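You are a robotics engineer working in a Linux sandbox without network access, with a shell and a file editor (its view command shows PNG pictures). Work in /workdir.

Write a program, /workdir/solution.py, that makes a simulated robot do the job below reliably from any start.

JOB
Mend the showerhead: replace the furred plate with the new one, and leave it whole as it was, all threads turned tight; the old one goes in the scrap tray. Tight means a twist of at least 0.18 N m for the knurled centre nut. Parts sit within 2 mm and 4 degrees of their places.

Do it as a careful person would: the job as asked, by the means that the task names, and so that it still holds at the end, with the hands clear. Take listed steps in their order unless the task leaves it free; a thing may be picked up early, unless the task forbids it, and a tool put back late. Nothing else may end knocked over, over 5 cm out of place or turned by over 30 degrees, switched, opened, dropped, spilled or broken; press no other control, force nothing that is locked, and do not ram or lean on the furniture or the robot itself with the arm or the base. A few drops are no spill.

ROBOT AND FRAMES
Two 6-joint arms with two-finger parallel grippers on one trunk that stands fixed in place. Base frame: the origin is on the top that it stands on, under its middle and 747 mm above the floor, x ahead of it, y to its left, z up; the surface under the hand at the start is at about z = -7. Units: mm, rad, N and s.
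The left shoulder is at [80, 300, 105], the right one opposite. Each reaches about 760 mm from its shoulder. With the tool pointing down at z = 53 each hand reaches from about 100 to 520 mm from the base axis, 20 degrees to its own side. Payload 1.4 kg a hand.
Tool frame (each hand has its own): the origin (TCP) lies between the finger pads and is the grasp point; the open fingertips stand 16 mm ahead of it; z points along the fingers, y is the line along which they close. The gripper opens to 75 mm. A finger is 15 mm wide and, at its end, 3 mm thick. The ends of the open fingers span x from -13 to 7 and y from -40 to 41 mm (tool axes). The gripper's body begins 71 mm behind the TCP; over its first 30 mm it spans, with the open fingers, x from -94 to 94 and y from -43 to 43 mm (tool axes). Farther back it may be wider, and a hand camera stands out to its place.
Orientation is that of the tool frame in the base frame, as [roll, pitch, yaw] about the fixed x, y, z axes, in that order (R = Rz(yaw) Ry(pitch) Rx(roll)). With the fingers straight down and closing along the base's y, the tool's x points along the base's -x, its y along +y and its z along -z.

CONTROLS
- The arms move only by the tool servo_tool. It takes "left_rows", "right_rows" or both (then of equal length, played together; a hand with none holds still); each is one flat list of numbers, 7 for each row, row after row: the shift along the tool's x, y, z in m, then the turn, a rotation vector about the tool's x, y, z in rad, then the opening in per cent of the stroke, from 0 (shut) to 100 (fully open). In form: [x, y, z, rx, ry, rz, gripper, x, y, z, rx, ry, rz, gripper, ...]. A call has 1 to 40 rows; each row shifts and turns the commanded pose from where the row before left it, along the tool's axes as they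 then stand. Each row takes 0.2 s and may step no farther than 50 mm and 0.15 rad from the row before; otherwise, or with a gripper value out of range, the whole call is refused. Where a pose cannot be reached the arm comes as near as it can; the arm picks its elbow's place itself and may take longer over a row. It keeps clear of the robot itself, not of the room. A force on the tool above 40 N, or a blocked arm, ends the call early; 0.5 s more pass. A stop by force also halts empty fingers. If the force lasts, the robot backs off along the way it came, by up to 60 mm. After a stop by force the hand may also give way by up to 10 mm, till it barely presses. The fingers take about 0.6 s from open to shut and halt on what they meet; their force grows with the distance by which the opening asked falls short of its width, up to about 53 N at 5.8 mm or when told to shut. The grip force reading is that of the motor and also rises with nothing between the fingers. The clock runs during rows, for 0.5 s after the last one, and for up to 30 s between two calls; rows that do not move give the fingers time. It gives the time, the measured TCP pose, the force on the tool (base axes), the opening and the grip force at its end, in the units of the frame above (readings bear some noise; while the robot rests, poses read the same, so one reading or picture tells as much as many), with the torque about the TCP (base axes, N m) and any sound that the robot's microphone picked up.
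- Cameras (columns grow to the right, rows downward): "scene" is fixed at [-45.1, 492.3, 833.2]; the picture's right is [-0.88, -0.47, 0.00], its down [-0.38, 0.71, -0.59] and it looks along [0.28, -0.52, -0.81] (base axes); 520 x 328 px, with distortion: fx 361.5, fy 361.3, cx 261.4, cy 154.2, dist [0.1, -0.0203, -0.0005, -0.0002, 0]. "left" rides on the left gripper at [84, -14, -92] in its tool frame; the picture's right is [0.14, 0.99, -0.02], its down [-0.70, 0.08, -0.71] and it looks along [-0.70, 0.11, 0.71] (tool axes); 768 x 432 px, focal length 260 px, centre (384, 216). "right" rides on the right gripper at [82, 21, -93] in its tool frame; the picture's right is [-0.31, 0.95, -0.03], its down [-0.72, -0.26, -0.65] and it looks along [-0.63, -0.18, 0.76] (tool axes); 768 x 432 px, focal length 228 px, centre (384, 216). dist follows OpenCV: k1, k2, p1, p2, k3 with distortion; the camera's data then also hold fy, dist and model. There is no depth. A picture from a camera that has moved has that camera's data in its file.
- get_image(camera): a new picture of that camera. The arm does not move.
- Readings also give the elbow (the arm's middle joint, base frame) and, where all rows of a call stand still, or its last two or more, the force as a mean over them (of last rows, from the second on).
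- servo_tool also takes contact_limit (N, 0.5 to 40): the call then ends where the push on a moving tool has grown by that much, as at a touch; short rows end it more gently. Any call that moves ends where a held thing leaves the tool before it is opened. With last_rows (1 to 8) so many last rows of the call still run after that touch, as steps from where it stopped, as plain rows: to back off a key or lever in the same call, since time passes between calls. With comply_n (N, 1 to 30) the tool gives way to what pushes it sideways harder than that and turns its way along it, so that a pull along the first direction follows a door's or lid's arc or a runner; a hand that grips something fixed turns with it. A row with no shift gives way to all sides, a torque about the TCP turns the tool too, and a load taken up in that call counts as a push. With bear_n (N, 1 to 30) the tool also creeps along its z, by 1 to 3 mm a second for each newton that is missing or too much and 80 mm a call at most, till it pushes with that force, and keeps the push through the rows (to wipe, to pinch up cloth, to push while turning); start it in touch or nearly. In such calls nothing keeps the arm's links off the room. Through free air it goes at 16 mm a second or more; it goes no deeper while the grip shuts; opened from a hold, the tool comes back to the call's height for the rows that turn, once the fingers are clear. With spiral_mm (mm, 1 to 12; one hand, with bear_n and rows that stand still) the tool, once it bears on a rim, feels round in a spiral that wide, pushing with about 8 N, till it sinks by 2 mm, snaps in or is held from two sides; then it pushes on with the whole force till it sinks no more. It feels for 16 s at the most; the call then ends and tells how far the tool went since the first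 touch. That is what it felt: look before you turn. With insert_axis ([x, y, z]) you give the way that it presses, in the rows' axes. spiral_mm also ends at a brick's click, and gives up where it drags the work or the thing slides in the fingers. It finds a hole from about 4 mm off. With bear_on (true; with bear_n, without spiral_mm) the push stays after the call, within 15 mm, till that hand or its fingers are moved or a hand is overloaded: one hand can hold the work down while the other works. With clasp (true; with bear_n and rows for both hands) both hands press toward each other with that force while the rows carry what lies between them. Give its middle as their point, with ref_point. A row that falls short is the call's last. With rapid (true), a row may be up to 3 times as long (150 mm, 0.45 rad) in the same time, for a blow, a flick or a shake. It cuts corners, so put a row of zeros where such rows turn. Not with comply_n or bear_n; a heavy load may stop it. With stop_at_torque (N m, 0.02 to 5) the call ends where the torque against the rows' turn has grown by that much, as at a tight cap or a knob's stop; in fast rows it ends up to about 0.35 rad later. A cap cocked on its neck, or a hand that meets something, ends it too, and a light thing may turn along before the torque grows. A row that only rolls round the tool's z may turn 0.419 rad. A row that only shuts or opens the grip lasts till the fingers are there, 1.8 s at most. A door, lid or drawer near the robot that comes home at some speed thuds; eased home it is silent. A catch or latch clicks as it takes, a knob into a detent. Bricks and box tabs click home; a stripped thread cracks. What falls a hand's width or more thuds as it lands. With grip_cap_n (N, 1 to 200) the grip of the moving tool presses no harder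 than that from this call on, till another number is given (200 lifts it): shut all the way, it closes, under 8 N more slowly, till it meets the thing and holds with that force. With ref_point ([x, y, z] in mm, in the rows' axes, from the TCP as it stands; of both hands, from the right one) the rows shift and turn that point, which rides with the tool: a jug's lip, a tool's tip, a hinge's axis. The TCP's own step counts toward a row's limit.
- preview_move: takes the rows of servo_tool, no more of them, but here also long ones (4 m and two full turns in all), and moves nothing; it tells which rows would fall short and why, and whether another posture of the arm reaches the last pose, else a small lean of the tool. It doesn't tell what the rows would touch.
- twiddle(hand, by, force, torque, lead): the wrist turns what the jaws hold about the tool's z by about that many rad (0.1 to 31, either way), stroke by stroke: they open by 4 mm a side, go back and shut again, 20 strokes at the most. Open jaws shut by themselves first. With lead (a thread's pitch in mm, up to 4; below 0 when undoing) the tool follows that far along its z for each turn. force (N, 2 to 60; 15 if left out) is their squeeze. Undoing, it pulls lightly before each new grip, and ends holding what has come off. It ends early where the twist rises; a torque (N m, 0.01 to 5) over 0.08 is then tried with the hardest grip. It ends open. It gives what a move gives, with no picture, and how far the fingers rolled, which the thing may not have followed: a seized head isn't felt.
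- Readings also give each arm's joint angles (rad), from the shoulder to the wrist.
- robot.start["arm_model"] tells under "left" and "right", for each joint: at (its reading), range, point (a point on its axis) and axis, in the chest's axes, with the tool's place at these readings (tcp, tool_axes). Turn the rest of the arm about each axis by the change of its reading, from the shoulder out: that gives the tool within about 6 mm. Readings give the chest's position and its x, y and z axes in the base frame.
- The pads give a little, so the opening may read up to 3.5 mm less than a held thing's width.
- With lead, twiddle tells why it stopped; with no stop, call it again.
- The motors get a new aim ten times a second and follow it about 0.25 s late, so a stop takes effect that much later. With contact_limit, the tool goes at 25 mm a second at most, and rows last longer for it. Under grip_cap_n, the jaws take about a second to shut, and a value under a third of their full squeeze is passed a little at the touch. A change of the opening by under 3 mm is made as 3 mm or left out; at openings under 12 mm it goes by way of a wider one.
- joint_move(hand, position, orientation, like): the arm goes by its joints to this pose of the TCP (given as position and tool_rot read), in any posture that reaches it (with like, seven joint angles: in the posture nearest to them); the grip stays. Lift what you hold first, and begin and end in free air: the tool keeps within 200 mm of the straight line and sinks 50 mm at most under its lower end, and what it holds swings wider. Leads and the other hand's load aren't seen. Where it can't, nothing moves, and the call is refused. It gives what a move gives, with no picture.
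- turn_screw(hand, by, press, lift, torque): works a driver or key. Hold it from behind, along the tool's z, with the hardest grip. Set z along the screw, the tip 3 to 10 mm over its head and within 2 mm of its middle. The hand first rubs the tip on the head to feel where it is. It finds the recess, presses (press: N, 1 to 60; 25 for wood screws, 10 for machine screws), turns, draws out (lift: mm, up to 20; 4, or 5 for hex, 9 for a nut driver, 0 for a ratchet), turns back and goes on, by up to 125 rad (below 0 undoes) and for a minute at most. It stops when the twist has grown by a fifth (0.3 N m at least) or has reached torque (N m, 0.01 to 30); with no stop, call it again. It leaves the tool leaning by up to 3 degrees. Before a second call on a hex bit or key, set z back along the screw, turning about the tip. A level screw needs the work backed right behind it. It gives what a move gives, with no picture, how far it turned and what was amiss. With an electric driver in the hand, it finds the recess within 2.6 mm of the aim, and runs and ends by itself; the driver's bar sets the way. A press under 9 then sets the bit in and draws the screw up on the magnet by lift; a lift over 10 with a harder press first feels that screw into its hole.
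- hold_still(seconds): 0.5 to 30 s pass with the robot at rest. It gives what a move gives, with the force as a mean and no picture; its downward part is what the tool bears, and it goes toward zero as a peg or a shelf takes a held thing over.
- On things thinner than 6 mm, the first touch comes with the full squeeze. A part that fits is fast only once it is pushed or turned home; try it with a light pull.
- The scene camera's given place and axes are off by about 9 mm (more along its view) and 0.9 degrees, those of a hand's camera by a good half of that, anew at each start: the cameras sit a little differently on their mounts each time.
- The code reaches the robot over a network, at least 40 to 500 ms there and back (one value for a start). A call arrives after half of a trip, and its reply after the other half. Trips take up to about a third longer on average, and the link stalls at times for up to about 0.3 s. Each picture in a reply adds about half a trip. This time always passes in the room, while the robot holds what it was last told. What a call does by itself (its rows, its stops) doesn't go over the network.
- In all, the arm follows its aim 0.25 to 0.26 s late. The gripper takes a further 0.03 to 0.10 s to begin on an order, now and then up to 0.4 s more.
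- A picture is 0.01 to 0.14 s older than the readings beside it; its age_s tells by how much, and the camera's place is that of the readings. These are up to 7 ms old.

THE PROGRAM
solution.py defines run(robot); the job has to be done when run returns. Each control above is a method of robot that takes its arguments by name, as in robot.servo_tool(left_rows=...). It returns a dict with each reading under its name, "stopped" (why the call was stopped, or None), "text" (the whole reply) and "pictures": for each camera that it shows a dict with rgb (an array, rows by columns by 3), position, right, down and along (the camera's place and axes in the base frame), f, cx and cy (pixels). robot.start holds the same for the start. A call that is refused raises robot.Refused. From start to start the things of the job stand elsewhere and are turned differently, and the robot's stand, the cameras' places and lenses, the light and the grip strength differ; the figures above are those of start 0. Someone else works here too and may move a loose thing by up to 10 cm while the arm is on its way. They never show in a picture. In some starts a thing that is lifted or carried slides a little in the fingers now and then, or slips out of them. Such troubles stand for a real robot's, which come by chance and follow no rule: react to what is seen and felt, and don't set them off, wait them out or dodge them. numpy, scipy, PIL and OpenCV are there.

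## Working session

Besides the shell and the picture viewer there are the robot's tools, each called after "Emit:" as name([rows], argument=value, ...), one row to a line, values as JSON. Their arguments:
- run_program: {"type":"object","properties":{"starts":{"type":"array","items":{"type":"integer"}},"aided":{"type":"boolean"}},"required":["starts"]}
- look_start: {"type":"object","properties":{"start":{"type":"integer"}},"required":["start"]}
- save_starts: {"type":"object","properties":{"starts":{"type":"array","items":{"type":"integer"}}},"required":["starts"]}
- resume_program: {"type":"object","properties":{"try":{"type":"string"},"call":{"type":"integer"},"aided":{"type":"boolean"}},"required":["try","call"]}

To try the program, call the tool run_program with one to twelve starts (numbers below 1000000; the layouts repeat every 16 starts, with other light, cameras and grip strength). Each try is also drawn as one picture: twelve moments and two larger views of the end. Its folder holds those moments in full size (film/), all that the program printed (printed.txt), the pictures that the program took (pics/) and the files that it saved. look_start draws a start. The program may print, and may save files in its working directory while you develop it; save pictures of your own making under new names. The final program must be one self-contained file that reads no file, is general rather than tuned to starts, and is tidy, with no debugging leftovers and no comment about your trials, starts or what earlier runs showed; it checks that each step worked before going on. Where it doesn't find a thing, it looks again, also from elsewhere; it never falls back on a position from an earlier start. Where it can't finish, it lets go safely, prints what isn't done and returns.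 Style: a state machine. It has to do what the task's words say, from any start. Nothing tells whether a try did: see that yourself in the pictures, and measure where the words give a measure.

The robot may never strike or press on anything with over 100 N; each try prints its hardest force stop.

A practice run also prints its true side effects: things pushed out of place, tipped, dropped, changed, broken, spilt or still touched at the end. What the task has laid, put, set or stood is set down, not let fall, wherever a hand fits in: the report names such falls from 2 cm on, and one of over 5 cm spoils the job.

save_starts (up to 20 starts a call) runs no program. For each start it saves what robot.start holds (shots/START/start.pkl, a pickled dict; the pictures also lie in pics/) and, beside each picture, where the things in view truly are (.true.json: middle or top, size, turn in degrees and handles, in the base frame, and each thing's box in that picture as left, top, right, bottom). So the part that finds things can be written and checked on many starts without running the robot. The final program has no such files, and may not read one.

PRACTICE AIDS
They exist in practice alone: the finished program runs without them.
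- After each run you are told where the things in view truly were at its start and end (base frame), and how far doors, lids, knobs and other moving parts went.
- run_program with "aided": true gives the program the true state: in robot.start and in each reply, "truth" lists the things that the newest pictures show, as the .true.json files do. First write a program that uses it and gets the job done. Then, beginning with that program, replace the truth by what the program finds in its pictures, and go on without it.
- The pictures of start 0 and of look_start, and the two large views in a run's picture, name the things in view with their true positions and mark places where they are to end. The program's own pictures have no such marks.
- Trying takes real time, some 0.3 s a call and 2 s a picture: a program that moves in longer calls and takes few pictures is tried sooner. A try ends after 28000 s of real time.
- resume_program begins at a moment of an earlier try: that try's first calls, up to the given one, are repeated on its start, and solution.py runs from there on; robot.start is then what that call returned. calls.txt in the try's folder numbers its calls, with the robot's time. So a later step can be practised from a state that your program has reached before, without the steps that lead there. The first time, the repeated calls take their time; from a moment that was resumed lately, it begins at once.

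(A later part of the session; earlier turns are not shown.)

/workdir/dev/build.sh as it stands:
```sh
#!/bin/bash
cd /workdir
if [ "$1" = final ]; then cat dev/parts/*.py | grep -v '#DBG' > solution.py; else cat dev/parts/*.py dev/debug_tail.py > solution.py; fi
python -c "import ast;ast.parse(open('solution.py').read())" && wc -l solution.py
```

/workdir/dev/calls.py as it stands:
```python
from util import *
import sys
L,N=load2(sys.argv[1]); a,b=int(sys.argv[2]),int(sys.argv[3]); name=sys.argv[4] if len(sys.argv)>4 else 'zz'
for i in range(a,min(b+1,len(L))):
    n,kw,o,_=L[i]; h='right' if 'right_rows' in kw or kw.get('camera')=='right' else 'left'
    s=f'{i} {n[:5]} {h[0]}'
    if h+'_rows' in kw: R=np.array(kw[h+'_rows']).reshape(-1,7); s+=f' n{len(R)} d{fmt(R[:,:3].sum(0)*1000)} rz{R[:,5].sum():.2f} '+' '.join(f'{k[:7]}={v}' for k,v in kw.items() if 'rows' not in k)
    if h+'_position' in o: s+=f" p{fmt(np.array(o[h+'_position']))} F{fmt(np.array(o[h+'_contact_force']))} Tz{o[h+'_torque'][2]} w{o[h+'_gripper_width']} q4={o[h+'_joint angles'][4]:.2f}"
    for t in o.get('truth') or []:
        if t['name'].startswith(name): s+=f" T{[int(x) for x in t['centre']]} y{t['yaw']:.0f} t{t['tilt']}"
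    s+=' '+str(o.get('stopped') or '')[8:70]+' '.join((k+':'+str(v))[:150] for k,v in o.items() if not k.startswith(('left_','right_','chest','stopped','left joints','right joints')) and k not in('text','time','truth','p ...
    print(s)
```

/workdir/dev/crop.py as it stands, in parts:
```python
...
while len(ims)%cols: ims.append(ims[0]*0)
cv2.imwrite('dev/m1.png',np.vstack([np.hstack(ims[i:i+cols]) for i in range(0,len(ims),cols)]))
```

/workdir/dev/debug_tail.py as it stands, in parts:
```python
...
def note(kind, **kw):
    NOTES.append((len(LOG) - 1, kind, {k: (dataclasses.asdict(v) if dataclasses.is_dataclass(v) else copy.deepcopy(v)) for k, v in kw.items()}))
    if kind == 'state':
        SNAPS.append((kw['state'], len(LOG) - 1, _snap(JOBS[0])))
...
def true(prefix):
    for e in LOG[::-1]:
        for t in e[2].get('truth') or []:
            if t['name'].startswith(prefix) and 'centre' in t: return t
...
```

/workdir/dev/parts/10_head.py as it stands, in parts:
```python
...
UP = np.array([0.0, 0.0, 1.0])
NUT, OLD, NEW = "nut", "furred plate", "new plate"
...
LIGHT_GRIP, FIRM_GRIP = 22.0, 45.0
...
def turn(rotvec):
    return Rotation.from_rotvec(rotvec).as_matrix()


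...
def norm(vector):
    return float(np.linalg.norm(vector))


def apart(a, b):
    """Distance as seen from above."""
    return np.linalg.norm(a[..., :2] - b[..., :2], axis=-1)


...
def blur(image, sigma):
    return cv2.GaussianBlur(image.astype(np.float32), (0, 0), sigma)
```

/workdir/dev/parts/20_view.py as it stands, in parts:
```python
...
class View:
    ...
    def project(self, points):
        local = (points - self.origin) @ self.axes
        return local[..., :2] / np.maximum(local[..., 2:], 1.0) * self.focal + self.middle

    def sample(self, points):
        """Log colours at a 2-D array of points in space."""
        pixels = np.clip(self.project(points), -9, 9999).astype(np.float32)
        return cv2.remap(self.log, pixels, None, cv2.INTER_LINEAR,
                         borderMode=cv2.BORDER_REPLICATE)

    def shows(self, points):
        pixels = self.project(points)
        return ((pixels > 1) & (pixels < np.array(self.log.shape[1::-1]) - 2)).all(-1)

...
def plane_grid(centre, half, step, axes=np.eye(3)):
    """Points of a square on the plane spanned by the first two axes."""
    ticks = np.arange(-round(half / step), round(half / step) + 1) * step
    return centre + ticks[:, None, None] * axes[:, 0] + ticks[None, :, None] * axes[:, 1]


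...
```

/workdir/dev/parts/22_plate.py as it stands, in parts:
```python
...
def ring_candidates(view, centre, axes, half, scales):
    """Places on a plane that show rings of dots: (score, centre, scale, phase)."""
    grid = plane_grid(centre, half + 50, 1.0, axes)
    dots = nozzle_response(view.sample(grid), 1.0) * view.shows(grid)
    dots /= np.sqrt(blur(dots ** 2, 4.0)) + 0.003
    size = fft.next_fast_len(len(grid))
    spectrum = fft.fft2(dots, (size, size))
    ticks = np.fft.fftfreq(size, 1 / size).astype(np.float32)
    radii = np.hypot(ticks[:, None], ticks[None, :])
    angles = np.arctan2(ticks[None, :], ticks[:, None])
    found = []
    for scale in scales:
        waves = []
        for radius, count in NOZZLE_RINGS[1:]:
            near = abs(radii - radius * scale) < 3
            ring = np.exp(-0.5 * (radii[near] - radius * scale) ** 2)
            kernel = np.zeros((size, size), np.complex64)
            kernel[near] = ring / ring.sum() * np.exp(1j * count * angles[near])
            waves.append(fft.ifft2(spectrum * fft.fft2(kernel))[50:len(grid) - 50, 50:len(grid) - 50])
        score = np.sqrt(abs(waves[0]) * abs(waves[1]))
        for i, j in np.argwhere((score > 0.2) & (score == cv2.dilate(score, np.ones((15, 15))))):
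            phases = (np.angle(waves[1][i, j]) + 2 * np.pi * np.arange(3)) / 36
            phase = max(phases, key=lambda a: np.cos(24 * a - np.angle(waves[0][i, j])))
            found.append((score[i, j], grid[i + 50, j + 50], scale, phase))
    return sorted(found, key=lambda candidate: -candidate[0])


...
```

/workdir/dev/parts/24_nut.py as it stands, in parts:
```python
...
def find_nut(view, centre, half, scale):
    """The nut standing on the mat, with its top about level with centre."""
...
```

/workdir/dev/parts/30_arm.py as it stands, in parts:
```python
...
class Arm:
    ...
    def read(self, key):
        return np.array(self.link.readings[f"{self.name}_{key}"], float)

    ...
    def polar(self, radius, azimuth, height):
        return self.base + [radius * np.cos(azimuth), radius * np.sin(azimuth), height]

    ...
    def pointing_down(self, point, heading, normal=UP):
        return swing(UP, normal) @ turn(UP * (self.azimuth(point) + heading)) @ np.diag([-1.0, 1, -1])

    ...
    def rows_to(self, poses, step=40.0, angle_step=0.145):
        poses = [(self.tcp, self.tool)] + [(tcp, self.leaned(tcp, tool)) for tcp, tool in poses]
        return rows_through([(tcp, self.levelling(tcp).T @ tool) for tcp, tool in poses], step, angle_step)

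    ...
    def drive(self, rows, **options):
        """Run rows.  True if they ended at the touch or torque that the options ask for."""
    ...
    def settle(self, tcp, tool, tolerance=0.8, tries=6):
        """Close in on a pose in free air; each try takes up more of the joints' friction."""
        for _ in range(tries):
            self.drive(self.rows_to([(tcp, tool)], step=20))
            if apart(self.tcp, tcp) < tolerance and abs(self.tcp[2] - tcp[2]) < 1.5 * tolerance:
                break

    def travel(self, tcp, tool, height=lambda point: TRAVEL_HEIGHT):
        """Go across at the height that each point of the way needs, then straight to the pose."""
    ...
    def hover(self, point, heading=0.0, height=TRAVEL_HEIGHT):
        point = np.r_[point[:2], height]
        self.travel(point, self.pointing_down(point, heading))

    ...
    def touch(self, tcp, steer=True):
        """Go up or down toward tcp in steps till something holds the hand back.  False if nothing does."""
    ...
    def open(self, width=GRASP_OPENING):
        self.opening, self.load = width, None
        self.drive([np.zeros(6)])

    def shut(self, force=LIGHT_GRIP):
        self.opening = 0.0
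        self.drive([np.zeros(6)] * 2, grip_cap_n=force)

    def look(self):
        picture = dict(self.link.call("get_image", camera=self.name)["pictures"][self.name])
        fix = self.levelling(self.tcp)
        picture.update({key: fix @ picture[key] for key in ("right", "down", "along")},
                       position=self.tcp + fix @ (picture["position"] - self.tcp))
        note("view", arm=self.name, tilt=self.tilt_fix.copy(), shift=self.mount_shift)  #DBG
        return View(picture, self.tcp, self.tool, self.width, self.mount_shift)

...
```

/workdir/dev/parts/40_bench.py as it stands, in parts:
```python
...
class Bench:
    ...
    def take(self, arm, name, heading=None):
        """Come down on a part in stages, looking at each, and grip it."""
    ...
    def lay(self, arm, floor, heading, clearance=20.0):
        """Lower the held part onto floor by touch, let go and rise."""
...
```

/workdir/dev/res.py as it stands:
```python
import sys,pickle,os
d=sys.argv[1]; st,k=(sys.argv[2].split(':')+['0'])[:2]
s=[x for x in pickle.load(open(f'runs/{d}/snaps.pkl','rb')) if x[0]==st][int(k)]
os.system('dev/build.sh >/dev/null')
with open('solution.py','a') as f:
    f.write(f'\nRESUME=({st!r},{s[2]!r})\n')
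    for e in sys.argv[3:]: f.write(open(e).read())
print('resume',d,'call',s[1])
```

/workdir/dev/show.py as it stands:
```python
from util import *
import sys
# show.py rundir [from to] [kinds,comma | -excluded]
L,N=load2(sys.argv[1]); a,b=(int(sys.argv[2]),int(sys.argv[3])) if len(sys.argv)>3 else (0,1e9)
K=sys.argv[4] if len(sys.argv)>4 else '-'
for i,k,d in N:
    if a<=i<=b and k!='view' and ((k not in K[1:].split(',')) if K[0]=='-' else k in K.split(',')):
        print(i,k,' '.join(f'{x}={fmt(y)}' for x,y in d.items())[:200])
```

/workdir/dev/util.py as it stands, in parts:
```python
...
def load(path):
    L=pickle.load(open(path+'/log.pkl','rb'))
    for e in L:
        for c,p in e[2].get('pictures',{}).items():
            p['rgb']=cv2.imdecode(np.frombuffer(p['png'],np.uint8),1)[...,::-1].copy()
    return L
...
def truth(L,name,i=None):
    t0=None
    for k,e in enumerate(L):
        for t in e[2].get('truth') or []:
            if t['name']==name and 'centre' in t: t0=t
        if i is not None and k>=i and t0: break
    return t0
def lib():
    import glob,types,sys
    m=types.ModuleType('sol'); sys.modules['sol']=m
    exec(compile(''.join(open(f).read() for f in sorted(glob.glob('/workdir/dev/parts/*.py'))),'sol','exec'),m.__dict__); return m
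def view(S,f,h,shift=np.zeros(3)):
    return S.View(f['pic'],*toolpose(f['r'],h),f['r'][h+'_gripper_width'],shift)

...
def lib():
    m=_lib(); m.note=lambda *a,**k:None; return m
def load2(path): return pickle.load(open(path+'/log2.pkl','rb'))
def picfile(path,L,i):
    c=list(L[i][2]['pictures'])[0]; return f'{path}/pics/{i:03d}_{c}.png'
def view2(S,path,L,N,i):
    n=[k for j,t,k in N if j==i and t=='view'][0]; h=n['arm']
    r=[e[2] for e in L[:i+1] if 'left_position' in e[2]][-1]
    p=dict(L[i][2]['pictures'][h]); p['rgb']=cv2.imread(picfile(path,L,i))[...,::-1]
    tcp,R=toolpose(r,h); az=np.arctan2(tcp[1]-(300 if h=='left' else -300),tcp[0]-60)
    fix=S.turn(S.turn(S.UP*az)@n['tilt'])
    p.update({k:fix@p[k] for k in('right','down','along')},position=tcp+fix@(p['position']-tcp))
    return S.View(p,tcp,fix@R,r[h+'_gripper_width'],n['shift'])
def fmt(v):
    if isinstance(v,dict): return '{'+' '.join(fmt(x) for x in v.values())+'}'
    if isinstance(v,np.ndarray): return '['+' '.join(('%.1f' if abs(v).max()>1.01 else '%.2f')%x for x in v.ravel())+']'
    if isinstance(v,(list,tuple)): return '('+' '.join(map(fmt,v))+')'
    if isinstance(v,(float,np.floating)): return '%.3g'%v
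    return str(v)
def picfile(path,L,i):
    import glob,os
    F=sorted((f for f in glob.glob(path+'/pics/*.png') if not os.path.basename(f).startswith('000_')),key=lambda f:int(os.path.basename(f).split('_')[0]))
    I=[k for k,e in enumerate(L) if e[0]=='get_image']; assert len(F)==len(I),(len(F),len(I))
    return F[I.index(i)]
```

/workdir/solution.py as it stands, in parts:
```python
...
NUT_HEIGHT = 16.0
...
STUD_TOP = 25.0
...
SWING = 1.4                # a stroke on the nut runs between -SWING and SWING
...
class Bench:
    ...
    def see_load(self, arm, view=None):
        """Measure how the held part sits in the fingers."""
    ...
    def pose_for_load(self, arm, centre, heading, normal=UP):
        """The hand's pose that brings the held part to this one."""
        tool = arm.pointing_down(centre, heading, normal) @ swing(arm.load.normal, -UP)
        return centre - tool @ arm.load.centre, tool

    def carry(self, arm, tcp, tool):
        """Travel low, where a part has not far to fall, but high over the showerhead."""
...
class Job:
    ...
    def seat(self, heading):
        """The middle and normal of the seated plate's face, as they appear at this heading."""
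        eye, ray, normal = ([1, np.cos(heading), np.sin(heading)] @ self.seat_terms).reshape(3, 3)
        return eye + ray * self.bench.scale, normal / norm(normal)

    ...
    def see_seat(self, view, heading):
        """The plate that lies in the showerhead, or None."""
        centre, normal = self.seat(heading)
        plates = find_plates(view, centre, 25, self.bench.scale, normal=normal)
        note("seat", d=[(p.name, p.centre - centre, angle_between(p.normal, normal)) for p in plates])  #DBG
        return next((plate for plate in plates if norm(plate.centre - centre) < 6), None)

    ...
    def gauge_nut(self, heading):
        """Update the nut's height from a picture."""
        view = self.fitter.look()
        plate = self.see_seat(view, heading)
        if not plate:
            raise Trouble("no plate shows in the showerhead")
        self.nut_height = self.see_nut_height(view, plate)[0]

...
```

Emit:
resume_program(try="019_start137", call=188, aided=true)

```text
start 137: the program ran to its end; ended at 426 s after 17 calls; force stops 0; side effects: none; picture: runs/020_start137/film.png
truly, at the start (base frame, mm): new plate middle [165.0, -6.0, 2.0], turned 7.0 degrees; knurled centre nut middle [299.0, 79.0, 83.0], turned -107.0 degrees; furred plate middle [299.0, 79.0, 62.0], turned -75.0 degrees; scrap tray top [340.0, -311.0, -4.0], turned -75.0 degrees; scrap tray middle [340.0, -311.0, 4.0], turned -75.0 degrees; leaflet middle [561.0, 42.0, 120.0], turned -69.0 degrees; cream cleaner middle [479.0, 594.0, 89.0], turned -41.0 degrees; polishing cloth middle [771.0, -382.0, 2.0], turned -81.0 degrees
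truly, at the end (base frame, mm): new plate middle [165.0, -6.0, 2.0], turned 7.0 degrees; knurled centre nut middle [296.0, 266.0, 0.0], turned 121.0 degrees; furred plate middle [299.0, 79.0, 62.0], turned -75.0 degrees; scrap tray top [340.0, -311.0, -4.0], turned -75.0 degrees; scrap tray middle [340.0, -311.0, 4.0], turned -75.0 degrees; leaflet middle [561.0, 42.0, 120.0], turned -69.0 degrees; cream cleaner middle [479.0, 594.0, 89.0], turned -41.0 degrees
[296.0, 266.0, 0.0] 0 55.6
```

```bash
cd /workdir
cat > dev/x_tip.py <<'EOF'
def tpose(arm, point, heading, lean, d=13):
    tool = arm.pointing_down(point, heading) @ turn([0, lean, 0])
    return point - tool[:, 2] * d, tool
def T():
    t = true('knu'); return t['centre'], t['tilt'], t['yaw'], t['size']
def xtip(job, centre, heading, a, b):
    arm = job.fitter
    arm.travel(*tpose(arm, centre + UP * 50, heading, 0), height=lambda p: 60)
    arm.open(48)
    arm.settle(*tpose(arm, centre + UP * 35, heading, a), tolerance=1.5); note('tag', tag='lean'); arm.look()
    tcp, tool = tpose(arm, centre + UP * 8, heading, a)
    arm.settle(tcp, tool)
    if T()[1] < 45 or T()[1] > 135: arm.touch(tcp - UP * 30)
    else: arm.settle(tcp - UP * 10, tool)
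    arm.look()
    z0 = arm.tcp[2] - tcp[2]
    arm.shut(FIRM_GRIP); w = arm.width
    arm.drive(arm.rows_to([tpose(arm, centre + UP * 25, heading, l) for l in np.linspace(a, b, 12)], step=10))
    t1 = T()[1]; arm.look()
    arm.touch(arm.tcp - UP * 50); t2 = T()[1]
    arm.open(44)
    arm.settle(arm.tcp + UP * 45, arm.tool, tries=1)
    print('tip z0 %.1f w %.1f' % (z0, w), t1, t2, T())
def shots(job, off):
    arm = job.fitter
    c = np.array(T()[0]) + off
    for h, z in ((-1.4, 70), (-0.7, 40), (0, 70), (0, 40), (0.7, 40), (1.4, 40)):
        arm.travel(c + UP * z, arm.pointing_down(c, h), height=lambda p: 0); arm.open(); note('tag', tag='shot'); arm.look()
def experiment(job):
    arm, bench = job.fitter, job.bench
    bench.take(arm, NUT)
    spot = arm.polar(270, 0.15, bench.table)
    bench.lay(arm, spot, 0.0)
    off = bench.places[NUT] - UP * 8 * bench.scale - T()[0]
    print(T(), off)
    for k in range(4):
        xtip(job, np.array(T()[0]) + off, 1.4, -0.68, 0.68)
        shots(job, off)
EOF
python dev/res.py 019_start139 TAKE_NUT dev/x_tip.py
```

```text
resume 019_start139 call 305
```

Emit:
resume_program(try="019_start139", call=305, aided=true)

```text
start 139: the program ran to its end; ended at 721 s after 207 calls; force stops 0; side effects: the hand isn't clear of sh nut; picture: runs/021_start139/film.png
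truly, at the start (base frame, mm): new plate middle [250.0, 211.0, 2.0], turned -3.0 degrees; knurled centre nut middle [371.0, 72.0, 73.0], turned 90.0 degrees; furred plate middle [371.0, 72.0, 55.0], turned -100.0 degrees; scrap tray middle [264.0, -253.0, 6.0], turned -126.0 degrees; leaflet middle [580.0, -28.0, 130.0], turned -104.0 degrees; polishing cloth middle [614.0, -533.0, 3.0], turned -106.0 degrees
truly, at the end (base frame, mm): new plate middle [370.0, 73.0, 55.0], turned 67.0 degrees; knurled centre nut middle [330.0, 356.0, 0.0], turned -153.0 degrees; furred plate middle [266.0, -268.0, 6.0], turned 95.0 degrees; scrap tray middle [264.0, -253.0, 6.0], turned -126.0 degrees; polishing cloth middle [614.0, -533.0, 3.0], turned -106.0 degrees
([327.0, 339.0, 0.0], 0, 172.0, [32.0, 32.0, 15.0]) [ 0.23942457  1.72484113 -2.62301917]
tip z0 -6.6 w 30.8 79 80 ([327.0, 340.0, 9.0], 90, -179.0, [32.0, 32.0, 15.0])
tip z0 -10.6 w 30.4 167 167 ([328.0, 346.0, 0.0], 180, -179.0, [32.0, 32.0, 15.0])
tip z0 -6.2 w 31.1 102 101 ([326.0, 349.0, 9.0], 90, -179.0, [32.0, 32.0, 15.0])
tip z0 -11.3 w 31.1 12 12 ([330.0, 356.0, 0.0], 0, -153.0, [32.0, 32.0, 15.0])
```

```bash
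cd /workdir; cat > dev/shots.py <<'EOF'
from util import *
import sys
S=lib(); ims=[]
tag=sys.argv[1]; cols=int(sys.argv[2])
for d in sys.argv[3:]:
    d='runs/'+d; L,N=load2(d)
    for j,t,k in N:
        if t=='tag' and k['tag']==tag:
            v=view2(S,d,L,N,j+1); T=truth(L,'knurled centre nut',j+1); c=np.array(T['centre'])
            u=v.project(c); r=int(v.focal*36/S.norm(c-v.origin))
            im=cv2.getRectSubPix(cv2.imread(picfile(d,L,j+1)),(2*r,2*r),tuple(map(float,u)))
            im=np.uint8(255*(cv2.resize(im,(220,220),interpolation=cv2.INTER_CUBIC)/255.)**.8); cv2.putText(im,f"{j+1} t{T['tilt']}",(3,13),0,.45,(0,255,255),1); ims.append(im)
while len(ims)%cols: ims.append(ims[0]*0)
cv2.imwrite('dev/m1.png',np.vstack([np.hstack(ims[i:i+cols]) for i in range(0,len(ims),cols)]))
EOF
python dev/shots.py shot 6 021_start139 && echo ok
```

```text
Traceback (most recent call last):
  File "/workdir/dev/shots.py", line 9, in <module>
    v=view2(S,d,L,N,j+1); T=truth(L,'knurled centre nut',j+1); c=np.array(T['centre'])
  File "/workdir/dev/util.py", line 47, in view2
    p=dict(L[i][2]['pictures'][h]); p['rgb']=cv2.imread(picfile(path,L,i))[...,::-1]
                                                        ~~~~~~~^^^^^^^^^^
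  File "/workdir/dev/util.py", line 61, in picfile
    I=[k for k,e in enumerate(L) if e[0]=='get_image']; assert len(F)==len(I),(len(F),len(I))
                                                               ^^^^^^^^^^^^^^
AssertionError: (42, 41)
```

```bash
cd /workdir && ls runs/021_start139/pics/*.png | head -3; sed -i 's/; assert len(F)==len(I),(len(F),len(I))/; F=F[len(F)-len(I):]/' dev/util.py; python dev/shots.py shot 6 021_start139 && echo ok
```

```text
runs/021_start139/pics/345_left.png
runs/021_start139/pics/349_left.png
runs/021_start139/pics/352_left.png
ok
```

View /workdir/dev/m1.png

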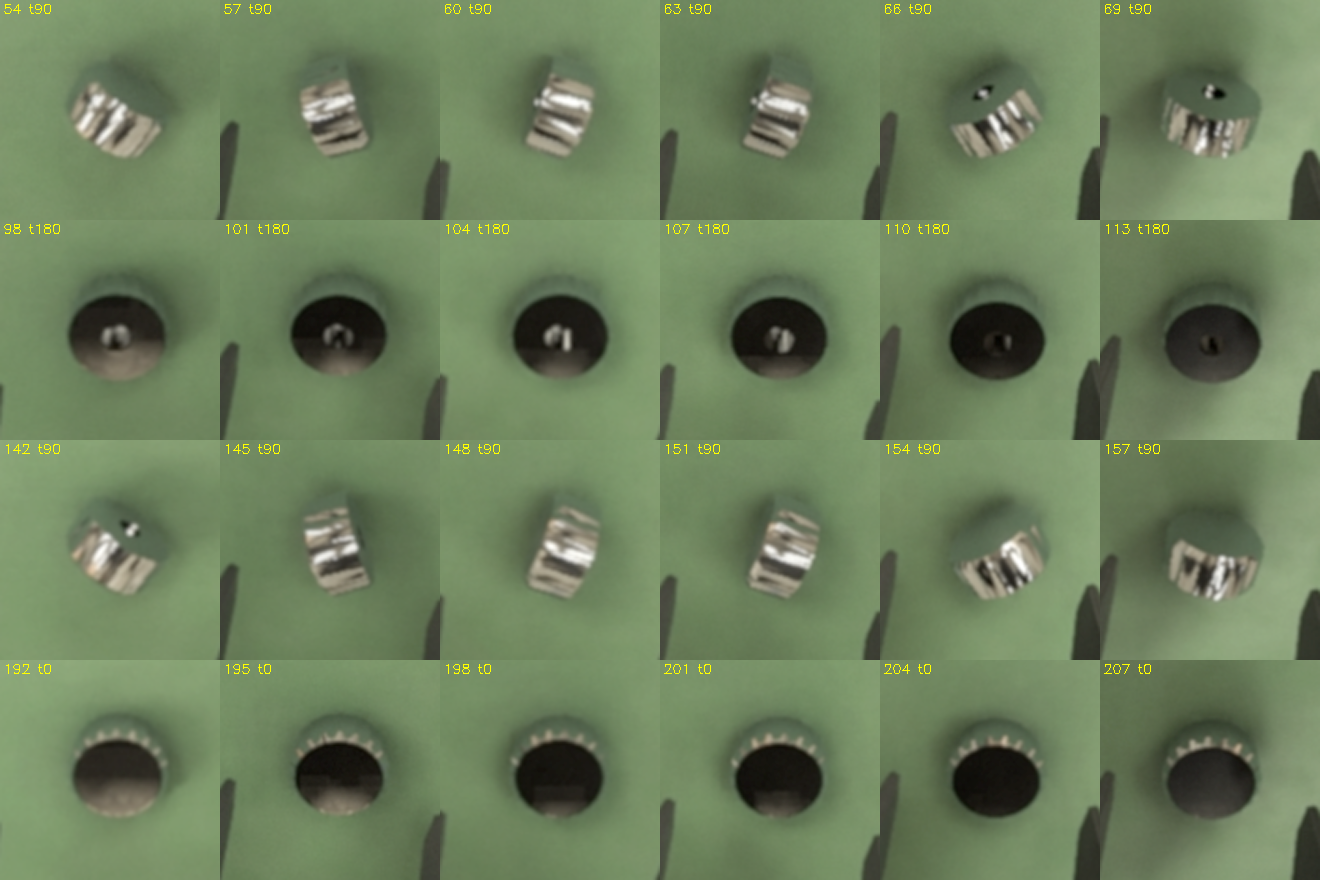

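```bash
cd /workdir && python dev/calls.py runs/019_start128 281 297 new | cut -c1-170 | grep -v previ;  python dev/show.py runs/019_start128 281 297 see; python - <<'EOF'
s=open('dev/x_tip.py').read()
s=s.replace("((-1.4, 70), (-0.7, 40), (0, 70), (0, 40), (0.7, 40), (1.4, 40))","((-1.4, 60), (-0.7, 35), (0, 60), (0, 14 if abs(T()[1]-90)>45 else 28), (0.7, 35), (1.4, 35))")
s=s.replace("        shots(job, off)\n","""        shots(job, off)
        if k in (0, 2):
            for r, a, z, h in ((200, 0.6, 170, 0), (200, -0.2, 180, 0), (300, 0.3, 170, -1.4), (330, -0.3, 170, 1.2)):
                arm.hover(arm.polar(r, a, 0), h, z); arm.shut(); note('tag', tag='far'); arm.look()
""").replace("range(4)","range(3)")
open('dev/x_tip.py','w').write(s)
EOF
python dev/res.py 019_start134 TAKE_NUT dev/x_tip.py
```

```text
281 servo l n2 d[0.5 0.7 22.9] rz-0.00  p[217.6 310.2 20.3] F[0.8 -0.5 1.4] Tz0.02 w56.0 q4=0.91 T[214, 308, 3] y-82 t0 
282 servo l n1 d[2.6 1.7 5.6] rz-0.00  p[216.3 310.4 15.8] F[2.5 -1.2 3.3] Tz0.0 w56.0 q4=0.89 T[214, 308, 3] y-82 t0 
283 servo l n1 d[1.6 0.7 1.1] rz-0.00  p[216.2 310.4 15.9] F[1.2 -1.5 7.5] Tz0.0 w56.0 q4=0.89 T[214, 308, 3] y-82 t0 
284 servo l n1 d[1.5 0.7 1.2] rz-0.00  p[216.1 310.2 15.8] F[0.3 0.1 6.4] Tz-0.06 w56.0 q4=0.89 T[214, 308, 3] y-82 t0 
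285 servo l n1 d[1.3 0.8 1.1] rz-0.00  p[216.2 310.2 15.8] F[3.3 1.2 8.1] Tz-0.09 w56.0 q4=0.89 T[214, 308, 3] y-82 t0 
286 servo l n1 d[1.4 0.8 1.1] rz0.00  p[216.0 310.0 15.8] F[4.4 2.0 9.0] Tz-0.13 w56.0 q4=0.89 T[214, 308, 3] y-82 t0 
287 get_i l T[214, 308, 3] y-82 t0 
288 servo l n1 d[1.0 0.1 1.3] rz0.00  p[216.2 310.0 15.7] F[0.8 0.8 10.5] Tz-0.05 w56.0 q4=0.89 T[214, 308, 3] y-82 t0 
289 servo l n1 d[1.1 0.2 1.2] rz0.00  p[216.2 310.0 15.5] F[0.6 1.7 11.5] Tz-0.06 w56.0 q4=0.89 T[214, 308, 3] y-82 t0 
290 servo l n1 d[1.1 0.2 1.0] rz0.00  p[216.2 309.9 15.4] F[3.8 1.7 13.4] Tz-0.06 w56.0 q4=0.89 T[214, 308, 3] y-82 t0 
291 servo l n1 d[1.1 0.3 0.9] rz0.00  p[216.2 309.8 15.3] F[0.9 3.6 14.6] Tz0.07 w56.0 q4=0.89 T[214, 308, 3] y-82 t0 
292 servo l n1 d[1.01 0.38 0.79] rz0.00  p[216.2 309.8 15.3] F[3.3 2.4 14.7] Tz-0.03 w56.0 q4=0.89 T[214, 308, 3] y-82 t0 
293 servo l n1 d[1.01 0.38 0.79] rz0.00  p[216.1 309.6 15.3] F[3.9 1.6 15.5] Tz-0.01 w56.0 q4=0.89 T[214, 308, 3] y-82 t0 
294 servo l n2 d[0.00 0.00 0.00] rz0.00 grip_ca=22.0 p[214.6 308.9 15.3] F[2.2 0.8 15.6] Tz-0.05 w29.8 q4=0.90 T[214, 306, 3] y-82 t0 
295 servo l n1 d[0.00 0.00 0.00] rz0.00  p[215.5 305.4 15.8] F[2.7 -0.4 15.3] Tz-0.08 w55.4 q4=0.90 T[208, 311, 3] y-82 t0 
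287 see name=new plate seen={new plate [215.1 309.8 -4.0] [0.00 -0.02 1.00] 0.833} near=[214.5 310.3 -3.8]
resume 019_start134 call 299
```

Emit:
resume_program(try="019_start134", call=299, aided=true)

```text
start 134: the program ran to its end; ended at 728 s after 195 calls; force stops 0; side effects: none; picture: runs/022_start134/film.png
truly, at the start (base frame, mm): new plate middle [299.0, 199.0, 2.0], turned 103.0 degrees; knurled centre nut middle [238.0, 51.0, 83.0], turned -53.0 degrees; furred plate middle [238.0, 51.0, 61.0], turned -87.0 degrees; scrap tray top [226.0, -292.0, -5.0], turned -98.0 degrees; leaflet middle [505.0, -125.0, 122.0], turned -90.0 degrees; scrap tray middle [226.0, -292.0, 3.0], turned -98.0 degrees; polishing cloth middle [606.0, -496.0, 1.0], turned -93.0 degrees; cream cleaner middle [549.0, 577.0, 87.0], turned -102.0 degrees
truly, at the end (base frame, mm): new plate middle [237.0, 51.0, 61.0], turned 152.0 degrees; knurled centre nut middle [332.0, 361.0, 8.0], turned 10.0 degrees; furred plate middle [221.0, -285.0, 5.0], turned 55.0 degrees; scrap tray top [226.0, -292.0, -5.0], turned -98.0 degrees; scrap tray middle [226.0, -292.0, 3.0], turned -98.0 degrees; leaflet middle [506.0, -134.0, 122.0], turned -90.0 degrees; polishing cloth middle [606.0, -496.0, 1.0], turned -93.0 degrees
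truly, parts that move: cream cleaner flip lid turns from 0 (shut) to 150 (open) degrees: -0 at the start, -0 to -0 on the way, -0 at the end
([329.0, 338.0, 0.0], 0, 87.0, [36.0, 36.0, 17.0]) [-1.07469128  1.57865434 -3.74753726]
tip z0 -5.7 w 35.1 77 78 ([328.0, 344.0, 8.0], 90, 1.0, [36.0, 36.0, 17.0])
tip z0 -10.2 w 34.4 167 167 ([330.0, 356.0, 3.0], 167, -44.0, [36.0, 36.0, 17.0])
tip z0 -8.3 w 34.4 102 101 ([332.0, 361.0, 8.0], 90, 10.0, [36.0, 36.0, 17.0])
```

```bash
cd /workdir && sed -i 's/arm.polar(270, 0.15, bench.table)/arm.polar(250, 0.5, bench.table)/; s/off, 1.4, -0.68, 0.68/off, -1.4, -0.68, 0.68/' dev/x_tip.py; python dev/res.py 019_start2 TAKE_NUT dev/x_tip.py
```

```text
resume 019_start2 call 300
```

Emit:
resume_program(try="019_start2", call=300, aided=true)

```text
start 2: the program ran to its end; ended at 745 s after 193 calls; force stops 0; side effects: none; picture: runs/023_start2/film.png
truly, at the start (base frame, mm): new plate middle [307.0, 363.0, 2.0], turned -75.0 degrees; knurled centre nut middle [260.0, 147.0, 72.0], turned 144.0 degrees; furred plate middle [260.0, 147.0, 55.0], turned -89.0 degrees; scrap tray top [259.0, -210.0, -3.0], turned -70.0 degrees; scrap tray middle [259.0, -210.0, 5.0], turned -70.0 degrees; polishing cloth middle [606.0, -404.0, 3.0], turned -95.0 degrees; leaflet middle [497.0, -10.0, 118.0], turned -103.0 degrees; cream cleaner middle [633.0, 585.0, 88.0], turned -86.0 degrees
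truly, at the end (base frame, mm): new plate middle [259.0, 148.0, 55.0], turned -49.0 degrees; knurled centre nut middle [271.0, 418.0, 9.0], turned -139.0 degrees; furred plate middle [253.0, -212.0, 6.0], turned 114.0 degrees; scrap tray top [259.0, -210.0, -3.0], turned -70.0 degrees; leaflet middle [497.0, -10.0, 118.0], turned -103.0 degrees; scrap tray middle [259.0, -210.0, 5.0], turned -70.0 degrees; polishing cloth middle [606.0, -404.0, 3.0], turned -95.0 degrees
truly, parts that move: cream cleaner flip lid turns from 0 (shut) to 150 (open) degrees: -0 at the start, -0 to -0 on the way, -0 at the end
([282.0, 418.0, 1.0], 0, -127.0, [32.0, 32.0, 15.0]) [-2.56312646  2.05281547 -3.11918851]
tip z0 -7.9 w 30.2 78 79 ([278.0, 419.0, 9.0], 90, -140.0, [32.0, 32.0, 15.0])
tip z0 -11.1 w 30.2 167 173 ([276.0, 420.0, 1.0], 180, -123.0, [32.0, 32.0, 15.0])
tip z0 -8.1 w 30.2 103 102 ([271.0, 418.0, 9.0], 90, -139.0, [32.0, 32.0, 15.0])
```

```bash
cd /workdir && sed -i 's/(220,220)/(170,170)/' dev/shots.py; python dev/shots.py shot 9 022_start134 023_start2 && echo ok; python dev/calls.py runs/022_start134 98 112 knu | cut -c1-150
```

```text
ok
98 servo l n1 d[6.5 -0.2 9.1] rz-0.00  p[327.4 337.8 12.2] F[1.5 -1.0 0.4] Tz0.06 w48.2 q4=0.91 T[328, 344, 8] y1 t90 
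99 get_i l T[328, 344, 8] y1 t90 
100 servo l n2 d[0.00 0.00 0.00] rz0.00 grip_ca=45.0 p[326.5 337.9 11.3] F[-0.5 0.3 1.6] Tz0.02 w34.4 q4=0.91 T[329, 345, 9] y2 t90 
101 servo l n14 d[-34.9 -0.4 -21.0] rz-0.00  p[325.0 354.0 37.0] F[-3.4 -3.8 -0.8] Tz0.02 w34.4 q4=1.22 T[329, 356, 31] y-44 t167 
102 get_i l T[330, 356, 31] y-44 t167 
103 servo l n1 d[-2.5 -0.0 3.2] rz0.00  p[325.3 354.8 35.3] F[-1.0 -1.1 1.0] Tz0.01 w34.4 q4=1.22 T[330, 356, 30] y-44 t167 
104 servo l n1 d[-2.1 0.2 3.5] rz0.00  p[325.4 354.7 32.2] F[-0.6 0.3 1.1] Tz-0.02 w34.4 q4=1.20 T[330, 356, 27] y-44 t167 
105 servo l n1 d[-2.1 0.2 3.4] rz0.00  p[325.7 355.1 27.9] F[1.8 1.2 1.2] Tz-0.03 w34.4 q4=1.19 T[330, 357, 22] y-44 t167 
106 servo l n1 d[-1.9 0.4 3.6] rz-0.00  p[325.2 354.3 23.8] F[-1.0 -0.6 1.5] Tz-0.06 w34.4 q4=1.17 T[330, 356, 18] y-44 t167 
107 servo l n1 d[-2.3 0.1 3.3] rz-0.00  p[324.5 353.9 18.7] F[-3.0 -2.4 0.2] Tz-0.05 w34.4 q4=1.16 T[329, 356, 13] y-44 t167 
108 servo l n1 d[-2.5 -0.3 3.1] rz0.00  p[324.9 353.8 15.5] F[0.0 -0.4 1.9] Tz-0.06 w34.4 q4=1.15 T[329, 356, 10] y-44 t167 
109 servo l n1 d[-2.6 -0.1 3.1] rz-0.00  p[325.4 354.4 11.3] F[1.4 0.1 0.6] Tz-0.01 w34.4 q4=1.13 T[330, 356, 6] y-44 t167 
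110 servo l n1 d[-2.3 0.2 3.3] rz-0.00  p[325.4 353.8 9.0] F[0.6 -0.1 2.1] Tz-0.04 w34.4 q4=1.13 T[330, 356, 3] y-44 t167 
111 servo l n1 d[-2.6 0.2 3.1] rz-0.00  p[325.4 353.6 8.9] F[0.1 2.4 4.9] Tz0.09 w34.4 q4=1.12 T[330, 356, 3] y-44 t167 
112 servo l n1 d[-2.7 0.2 3.0] rz0.00  p[325.3 353.3 8.6] F[-0.6 1.2 7.4] Tz0.29 w34.4 q4=1.12 T[330, 356, 3] y-44 t167 
```

View /workdir/dev/m1.png

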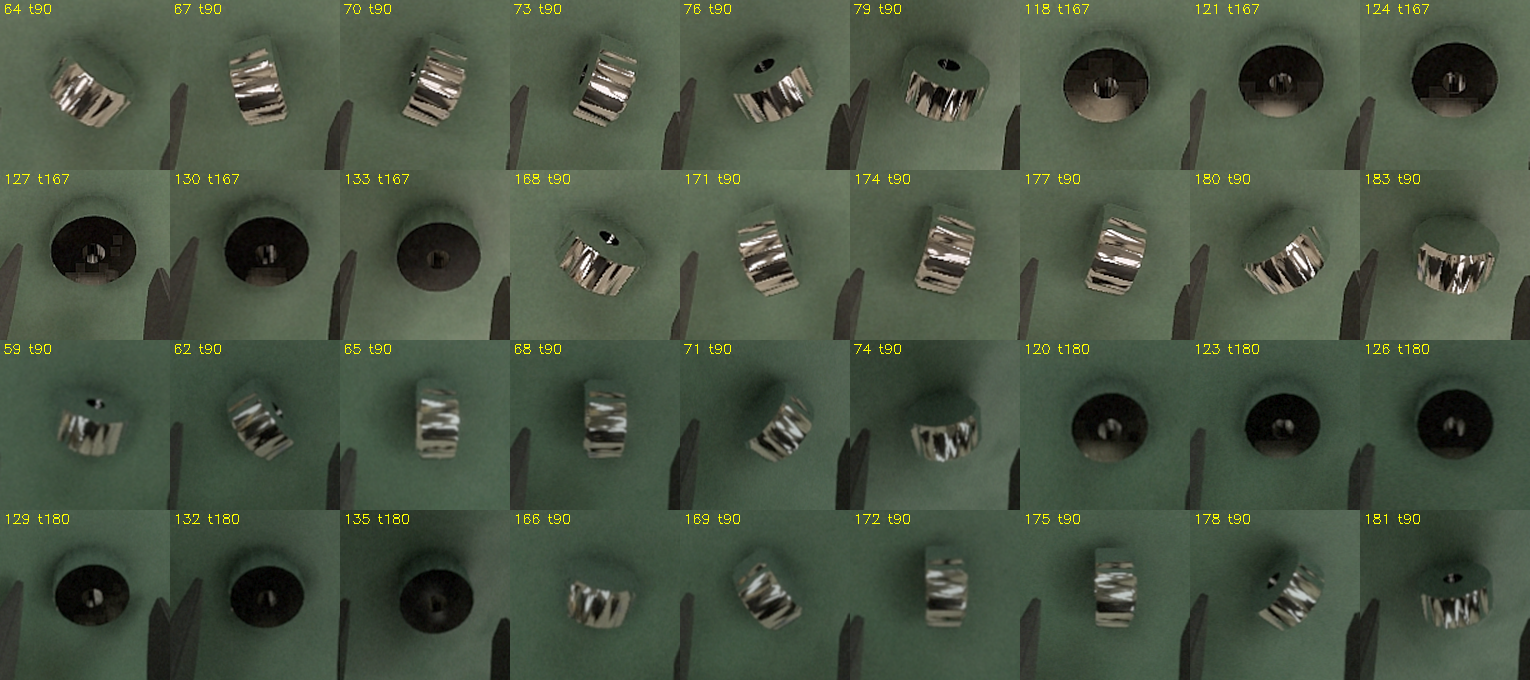

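```bash
cd /workdir && cat > dev/mk_nutset.py <<'EOF'
from util import *
import glob
out=[]
for d in sorted(glob.glob('runs/01[3-9]_*')+glob.glob('runs/02[1-3]_*')):
    try: L,N=load2(d)
    except Exception: continue
    m=[k for j,t,k in N if t=='measure'] or [k for j,t,k in load2('runs/019_'+d.split('_')[1])[1] if t=='measure']
    if not m: continue
    for j,t,k in N:
        if t=='tag' and k['tag'] in('shot','far'): i,tag=j+1,k['tag']
        elif t=='see' and k['name']=='nut': i,tag=j,'see'
        else: continue
        T=truth(L,'knurled centre nut',i)
        out.append((d,i,tag,m[-1]['scale'],m[-1]['table'],T))
pickle.dump(out,open('dev/nutset.pkl','wb')); print(len(out))
EOF
python dev/mk_nutset.py; cat > dev/t_stray.py <<'EOF'
from util import *
S=lib(); UP=S.UP; blur=S.blur
def stripes(view,centre,scale):
    step=.5
    grid=S.plane_grid(centre,30,step)
    light=blur(view.sample(grid)[...,0],1.0)
    dx,dy=np.gradient(light); e=(dx+1j*dy)**2; e/=abs(e)+.003
    f=blur(e.real,10)+1j*blur(e.imag,10)
    w=np.maximum(abs(f)-.7*abs(f).max(),0); w/=w.sum()
    return abs(f).max(),np.tensordot(w,grid),np.degrees(np.angle(-(w*f).sum())/2)%180
def bore(view,nut,scale):
    grid=S.plane_grid(nut.centre,12,.4); light=blur(view.sample(grid).mean(-1),1.5)
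    r=S.apart(grid,nut.centre)
    g=np.hypot(*np.gradient(light))
    return g[r<4.5].mean(),np.mean(g[(r>6.5)&(r<11)]),np.median(g[(r>6.5)&(r<11)])
cache={};up=[]
for d,i,tag,s,tab,T in pickle.load(open('dev/nutset.pkl','rb')):
    if d not in cache: cache={d:load2(d)}
    L,N=cache[d]; v=view2(S,d,L,N,i); c=np.array(T['centre'])
    if not v.shows(c) or '014_start9' in d: continue
    q,p,a=stripes(v,np.r_[c[:2],tab+30*s],s)
    nut=S.find_nut(v,np.r_[c[:2],tab+16*s],30,s)
    b=bore(v,nut,s) if nut else (0,1,1)
    if T['tilt']<10: up.append((q,nut.quality if nut else 0,b[0],b[0]/b[1],b[0]/b[2]))
    else: print(d[5:8],i,tag[0],T['tilt'],'st%.2f'%q,*((fmt((p-c)[:2]),'a%d'%a) if T['tilt']<120 else ('b%.3f %.1f %.1f'%(b[0],b[0]/b[1],b[0]/b[2]),'h%.0f'%(nut.centre[2]-tab-16*s))),'q%.2f'%(nut.quality if nut else 0),end=' | ')
print('\nupright',len(up)); print(np.percentile(up,[0,5,50,95,100],axis=0).T)
EOF
python dev/t_stray.py
```

```text
Traceback (most recent call last):
  File "/workdir/dev/mk_nutset.py", line 7, in <module>
    m=[k for j,t,k in N if t=='measure'] or [k for j,t,k in load2('runs/019_'+d.split('_')[1])[1] if t=='measure']
                                                            ~~~~~^^^^^^^^^^^^^^^^^^^^^^^^^^^^^
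  File "/workdir/dev/util.py", line 41, in load2
    def load2(path): return pickle.load(open(path+'/log2.pkl','rb'))
                                        ~~~~^^^^^^^^^^^^^^^^^^^^^^^
FileNotFoundError: [Errno 2] No such file or directory: 'runs/019_start10/log2.pkl'
Traceback (most recent call last):
  File "/workdir/dev/t_stray.py", line 17, in <module>
    for d,i,tag,s,tab,T in pickle.load(open('dev/nutset.pkl','rb')):
                                       ~~~~^^^^^^^^^^^^^^^^^^^^^^^
FileNotFoundError: [Errno 2] No such file or directory: 'dev/nutset.pkl'
```

```bash
cd /workdir && sed -i "s/runs\/01\[3-9\]_\*/runs\/01[579]_*/" dev/mk_nutset.py; python dev/mk_nutset.py; python dev/t_stray.py
```

```text
136
021 54 s 90 st0.37 [-0.66 -0.10] a93 q0.33 | 021 57 s 90 st0.34 [1.6 1.6] a94 q0.39 | 021 60 s 90 st0.38 [-2.2 2.3] a87 q0.44 | 021 63 s 90 st0.41 [-1.2 1.2] a87 q0.39 | 021 66 s 90 st0.34 [-4.4 5.7] a83 q0.00 | 021 69 s 90 st0.28 [3.0 2.4] a88 q0.00 | 021 98 s 180 st0.24 b0.146 5.3 7.1 h10 q0.80 | 021 101 s 180 st0.25 b0.154 4.4 5.8 h7 q0.83 | 021 104 s 180 st0.22 b0.202 7.8 13.7 h8 q0.90 | 021 107 s 180 st0.24 b0.172 5.6 11.3 h7 q0.92 | 021 110 s 180 st0.45 b0.124 6.0 7.6 h7 q0.96 | 021 113 s 180 st0.24 b0.101 4.7 5.2 h8 q0.95 | 021 142 s 90 st0.31 [-0.9 1.4] a96 q0.35 | 021 145 s 90 st0.33 [-3.5 2.8] a98 q0.37 | 021 148 s 90 st0.31 [-1.3 4.1] a87 q0.41 | 021 151 s 90 st0.35 [-2.0 3.6] a87 q0.40 | 021 154 s 90 st0.40 [-4.4 5.1] a87 q0.31 | 021 157 s 90 st0.33 [-0.1 4.0] a97 q0.36 | 022 64 s 90 st0.38 [2.6 0.6] a88 q0.30 | 022 67 s 90 st0.40 [-3.5 2.9] a83 q0.00 | 022 70 s 90 st0.48 [-0.4 1.1] a82 q0.32 | 022 73 s 90 st0.49 [-1.2 1.0] a82 q0.32 | 022 76 s 90 st0.38 [-12.2 11.5] a86 q0.00 | 022 79 s 90 st0.30 [-2.2 -2.1] a88 q0.00 | 022 82 f 90 st0.41 [-20.4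 -0.5] a84 q0.36 | 022 85 f 90 st0.39 [-2.2 -1.6] a84 q0.32 | 022 88 f 90 st0.35 [-3.1 4.9] a89 q0.33 | 022 91 f 90 st0.38 [4.9 2.7] a85 q0.00 | 022 118 s 167 st0.24 b0.160 4.1 5.5 h10 q0.90 | 022 121 s 167 st0.27 b0.170 3.3 4.4 h8 q0.96 | 022 124 s 167 st0.28 b0.191 4.2 6.0 h10 q0.91 | 022 127 s 167 st0.26 b0.225 4.5 6.8 h7 q0.91 | 022 130 s 167 st0.22 b0.211 5.4 7.0 h8 q0.97 | 022 133 s 167 st0.27 b0.116 4.9 5.2 h8 q0.99 | 022 168 s 90 st0.38 [-0.38 1.01] a102 q0.00 | 022 171 s 90 st0.39 [-4.6 2.4] a100 q0.31 | 022 174 s 90 st0.42 [-2.4 2.8] a99 q0.00 | 022 177 s 90 st0.45 [-2.2 2.4] a98 q0.31 | 022 180 s 90 st0.42 [-4.7 -0.5] a97 q0.30 | 022 183 s 90 st0.29 [-4.4 -1.6] a97 q0.00 | 022 186 f 90 st0.31 [-18.0 -1.9] a97 q0.00 | 022 189 f 90 st0.36 [-6.1 -1.9] a93 q0.30 | 022 192 f 90 st0.35 [-5.8 5.3] a95 q0.32 | 022 195 f 90 st0.33 [3.1 2.9] a96 q0.00 | 023 59 s 90 st0.25 [1.0 3.1] a130 q0.35 | 023 62 s 90 st0.28 [-3.5 2.7] a129 q0.33 | 023 65 s 90 st0.34 [-3.5 4.0] a131 q0.35 | 023 68 s 90 st0.30 [-0.6 4.6] a126 q0.00 | 023 71 s 90 st0.44 [-2.8 4.3] a123 q0.00 | 023 74 s 90 st0.31 [7.7 10.0] a117 q0.32 | 023 77 f 90 st0.25 [-8.9 -2.1] a128 q0.34 | 023 80 f 90 st0.21 [4.7 -2.3] a140 q0.32 | 023 86 f 90 st0.19 [7.9 -14.4] a113 q0.00 | 023 120 s 180 st0.20 b0.192 4.0 4.5 h12 q0.90 | 023 123 s 180 st0.25 b0.186 4.3 5.0 h9 q0.89 | 023 126 s 180 st0.24 b0.207 5.4 6.7 h10 q0.97 | 023 129 s 180 st0.28 b0.233 5.8 6.8 h7 q0.95 | 023 132 s 180 st0.29 b0.166 4.9 5.3 h8 q0.97 | 023 135 s 180 st0.22 b0.108 2.6 3.2 h8 q0.98 | 023 166 s 90 st0.33 [-0.42 -0.69] a131 q0.37 | 023 169 s 90 st0.30 [-1.2 2.1] a137 q0.36 | 023 172 s 90 st0.30 [-2.8 2.7] a132 q0.33 | 023 175 s 90 st0.33 [-2.9 2.5] a125 q0.33 | 023 178 s 90 st0.39 [-3.0 3.3] a127 q0.00 | 023 181 s 90 st0.28 [8.2 9.0] a116 q0.00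 | 023 184 f 90 st0.23 [-8.3 -4.9] a146 q0.32 | 023 187 f 90 st0.19 [4.9 -14.3] a47 q0.00 | 023 193 f 90 st0.20 [23.4 -19.1] a99 q0.00 | 
upright 66
[[0.17 0.19 0.25 0.33 0.43]
 [0.71 0.76 0.84 0.95 0.97]
 [0.01 0.01 0.03 0.07 0.08]
 [0.3  0.5  0.86 1.55 2.07]
 [0.46 0.73 1.15 2.47 2.84]]
```

```bash
cd /workdir
cat > dev/x_cap.py <<'EOF'
def experiment(job):
    arm, bench = job.fitter, job.bench
    stud = None
    centre, normal = job.seat(SWING)
    entry = (STUD_TOP + NUT_HEIGHT) * bench.scale
    bench.carry(arm, *bench.pose_for_load(arm, centre + normal * (entry + 20), SWING, normal))
    def rep():
        t = true('knu'); return '%s t%d' % (np.round((np.array(t['centre']) - STUD) @ arm.tool * [1, 1, -1], 1), t['tilt'])
    for dx, dy in [(0,0),(1.2,0),(-1.2,0),(0,1.2),(0,-1.2),(2.2,0),(-2.2,0),(0,2.2),(0,-2.2),(3.2,0),(-3.2,0),(2,2),(-2,-2),(0,0)]:
        for gap in (10, 6, 3):
            view = arm.look()
            bench.see_load(arm, view)
            plate = job.see_seat(view, SWING)
            if plate: centre, normal = plate.centre, plate.normal
            home, tool = bench.pose_for_load(arm, centre + normal * entry, SWING, normal)
            home = home + tool @ [dx, dy, 0]
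            arm.settle(home + normal * gap, tool, tolerance=0.5, tries=3)
        s = f'{dx},{dy} pre ' + rep()
        arm.touch(home - normal * 15)
        job.gauge_nut(SWING)
        s += ' on ' + rep() + ' h%.1f' % job.nut_height
        a = np.linspace(0, 4 * np.pi, 25); r = np.minimum(a / 1.5, 4.5)
        p0, t0 = arm.tcp, arm.tool
        arm.drive(arm.rows_to([(p0 + np.r_[q * np.cos(b), q * np.sin(b), -2], t0) for q, b in zip(r, a)] + [(p0 - UP * 2, t0)]))
        job.gauge_nut(SWING)
        s += ' rub ' + rep() + ' h%.1f' % job.nut_height
        print(s)
        arm.settle(arm.tcp + UP * 16, tool, tries=2)
EOF
python dev/res.py 019_start128 START_NUT dev/x_cap.py; echo "STUD=np.array([253,119,76.])" >> solution.py; python dev/show.py runs/019_start128 0 999 off
```

```text
resume 019_start128 call 358
185 off height=37.7
```

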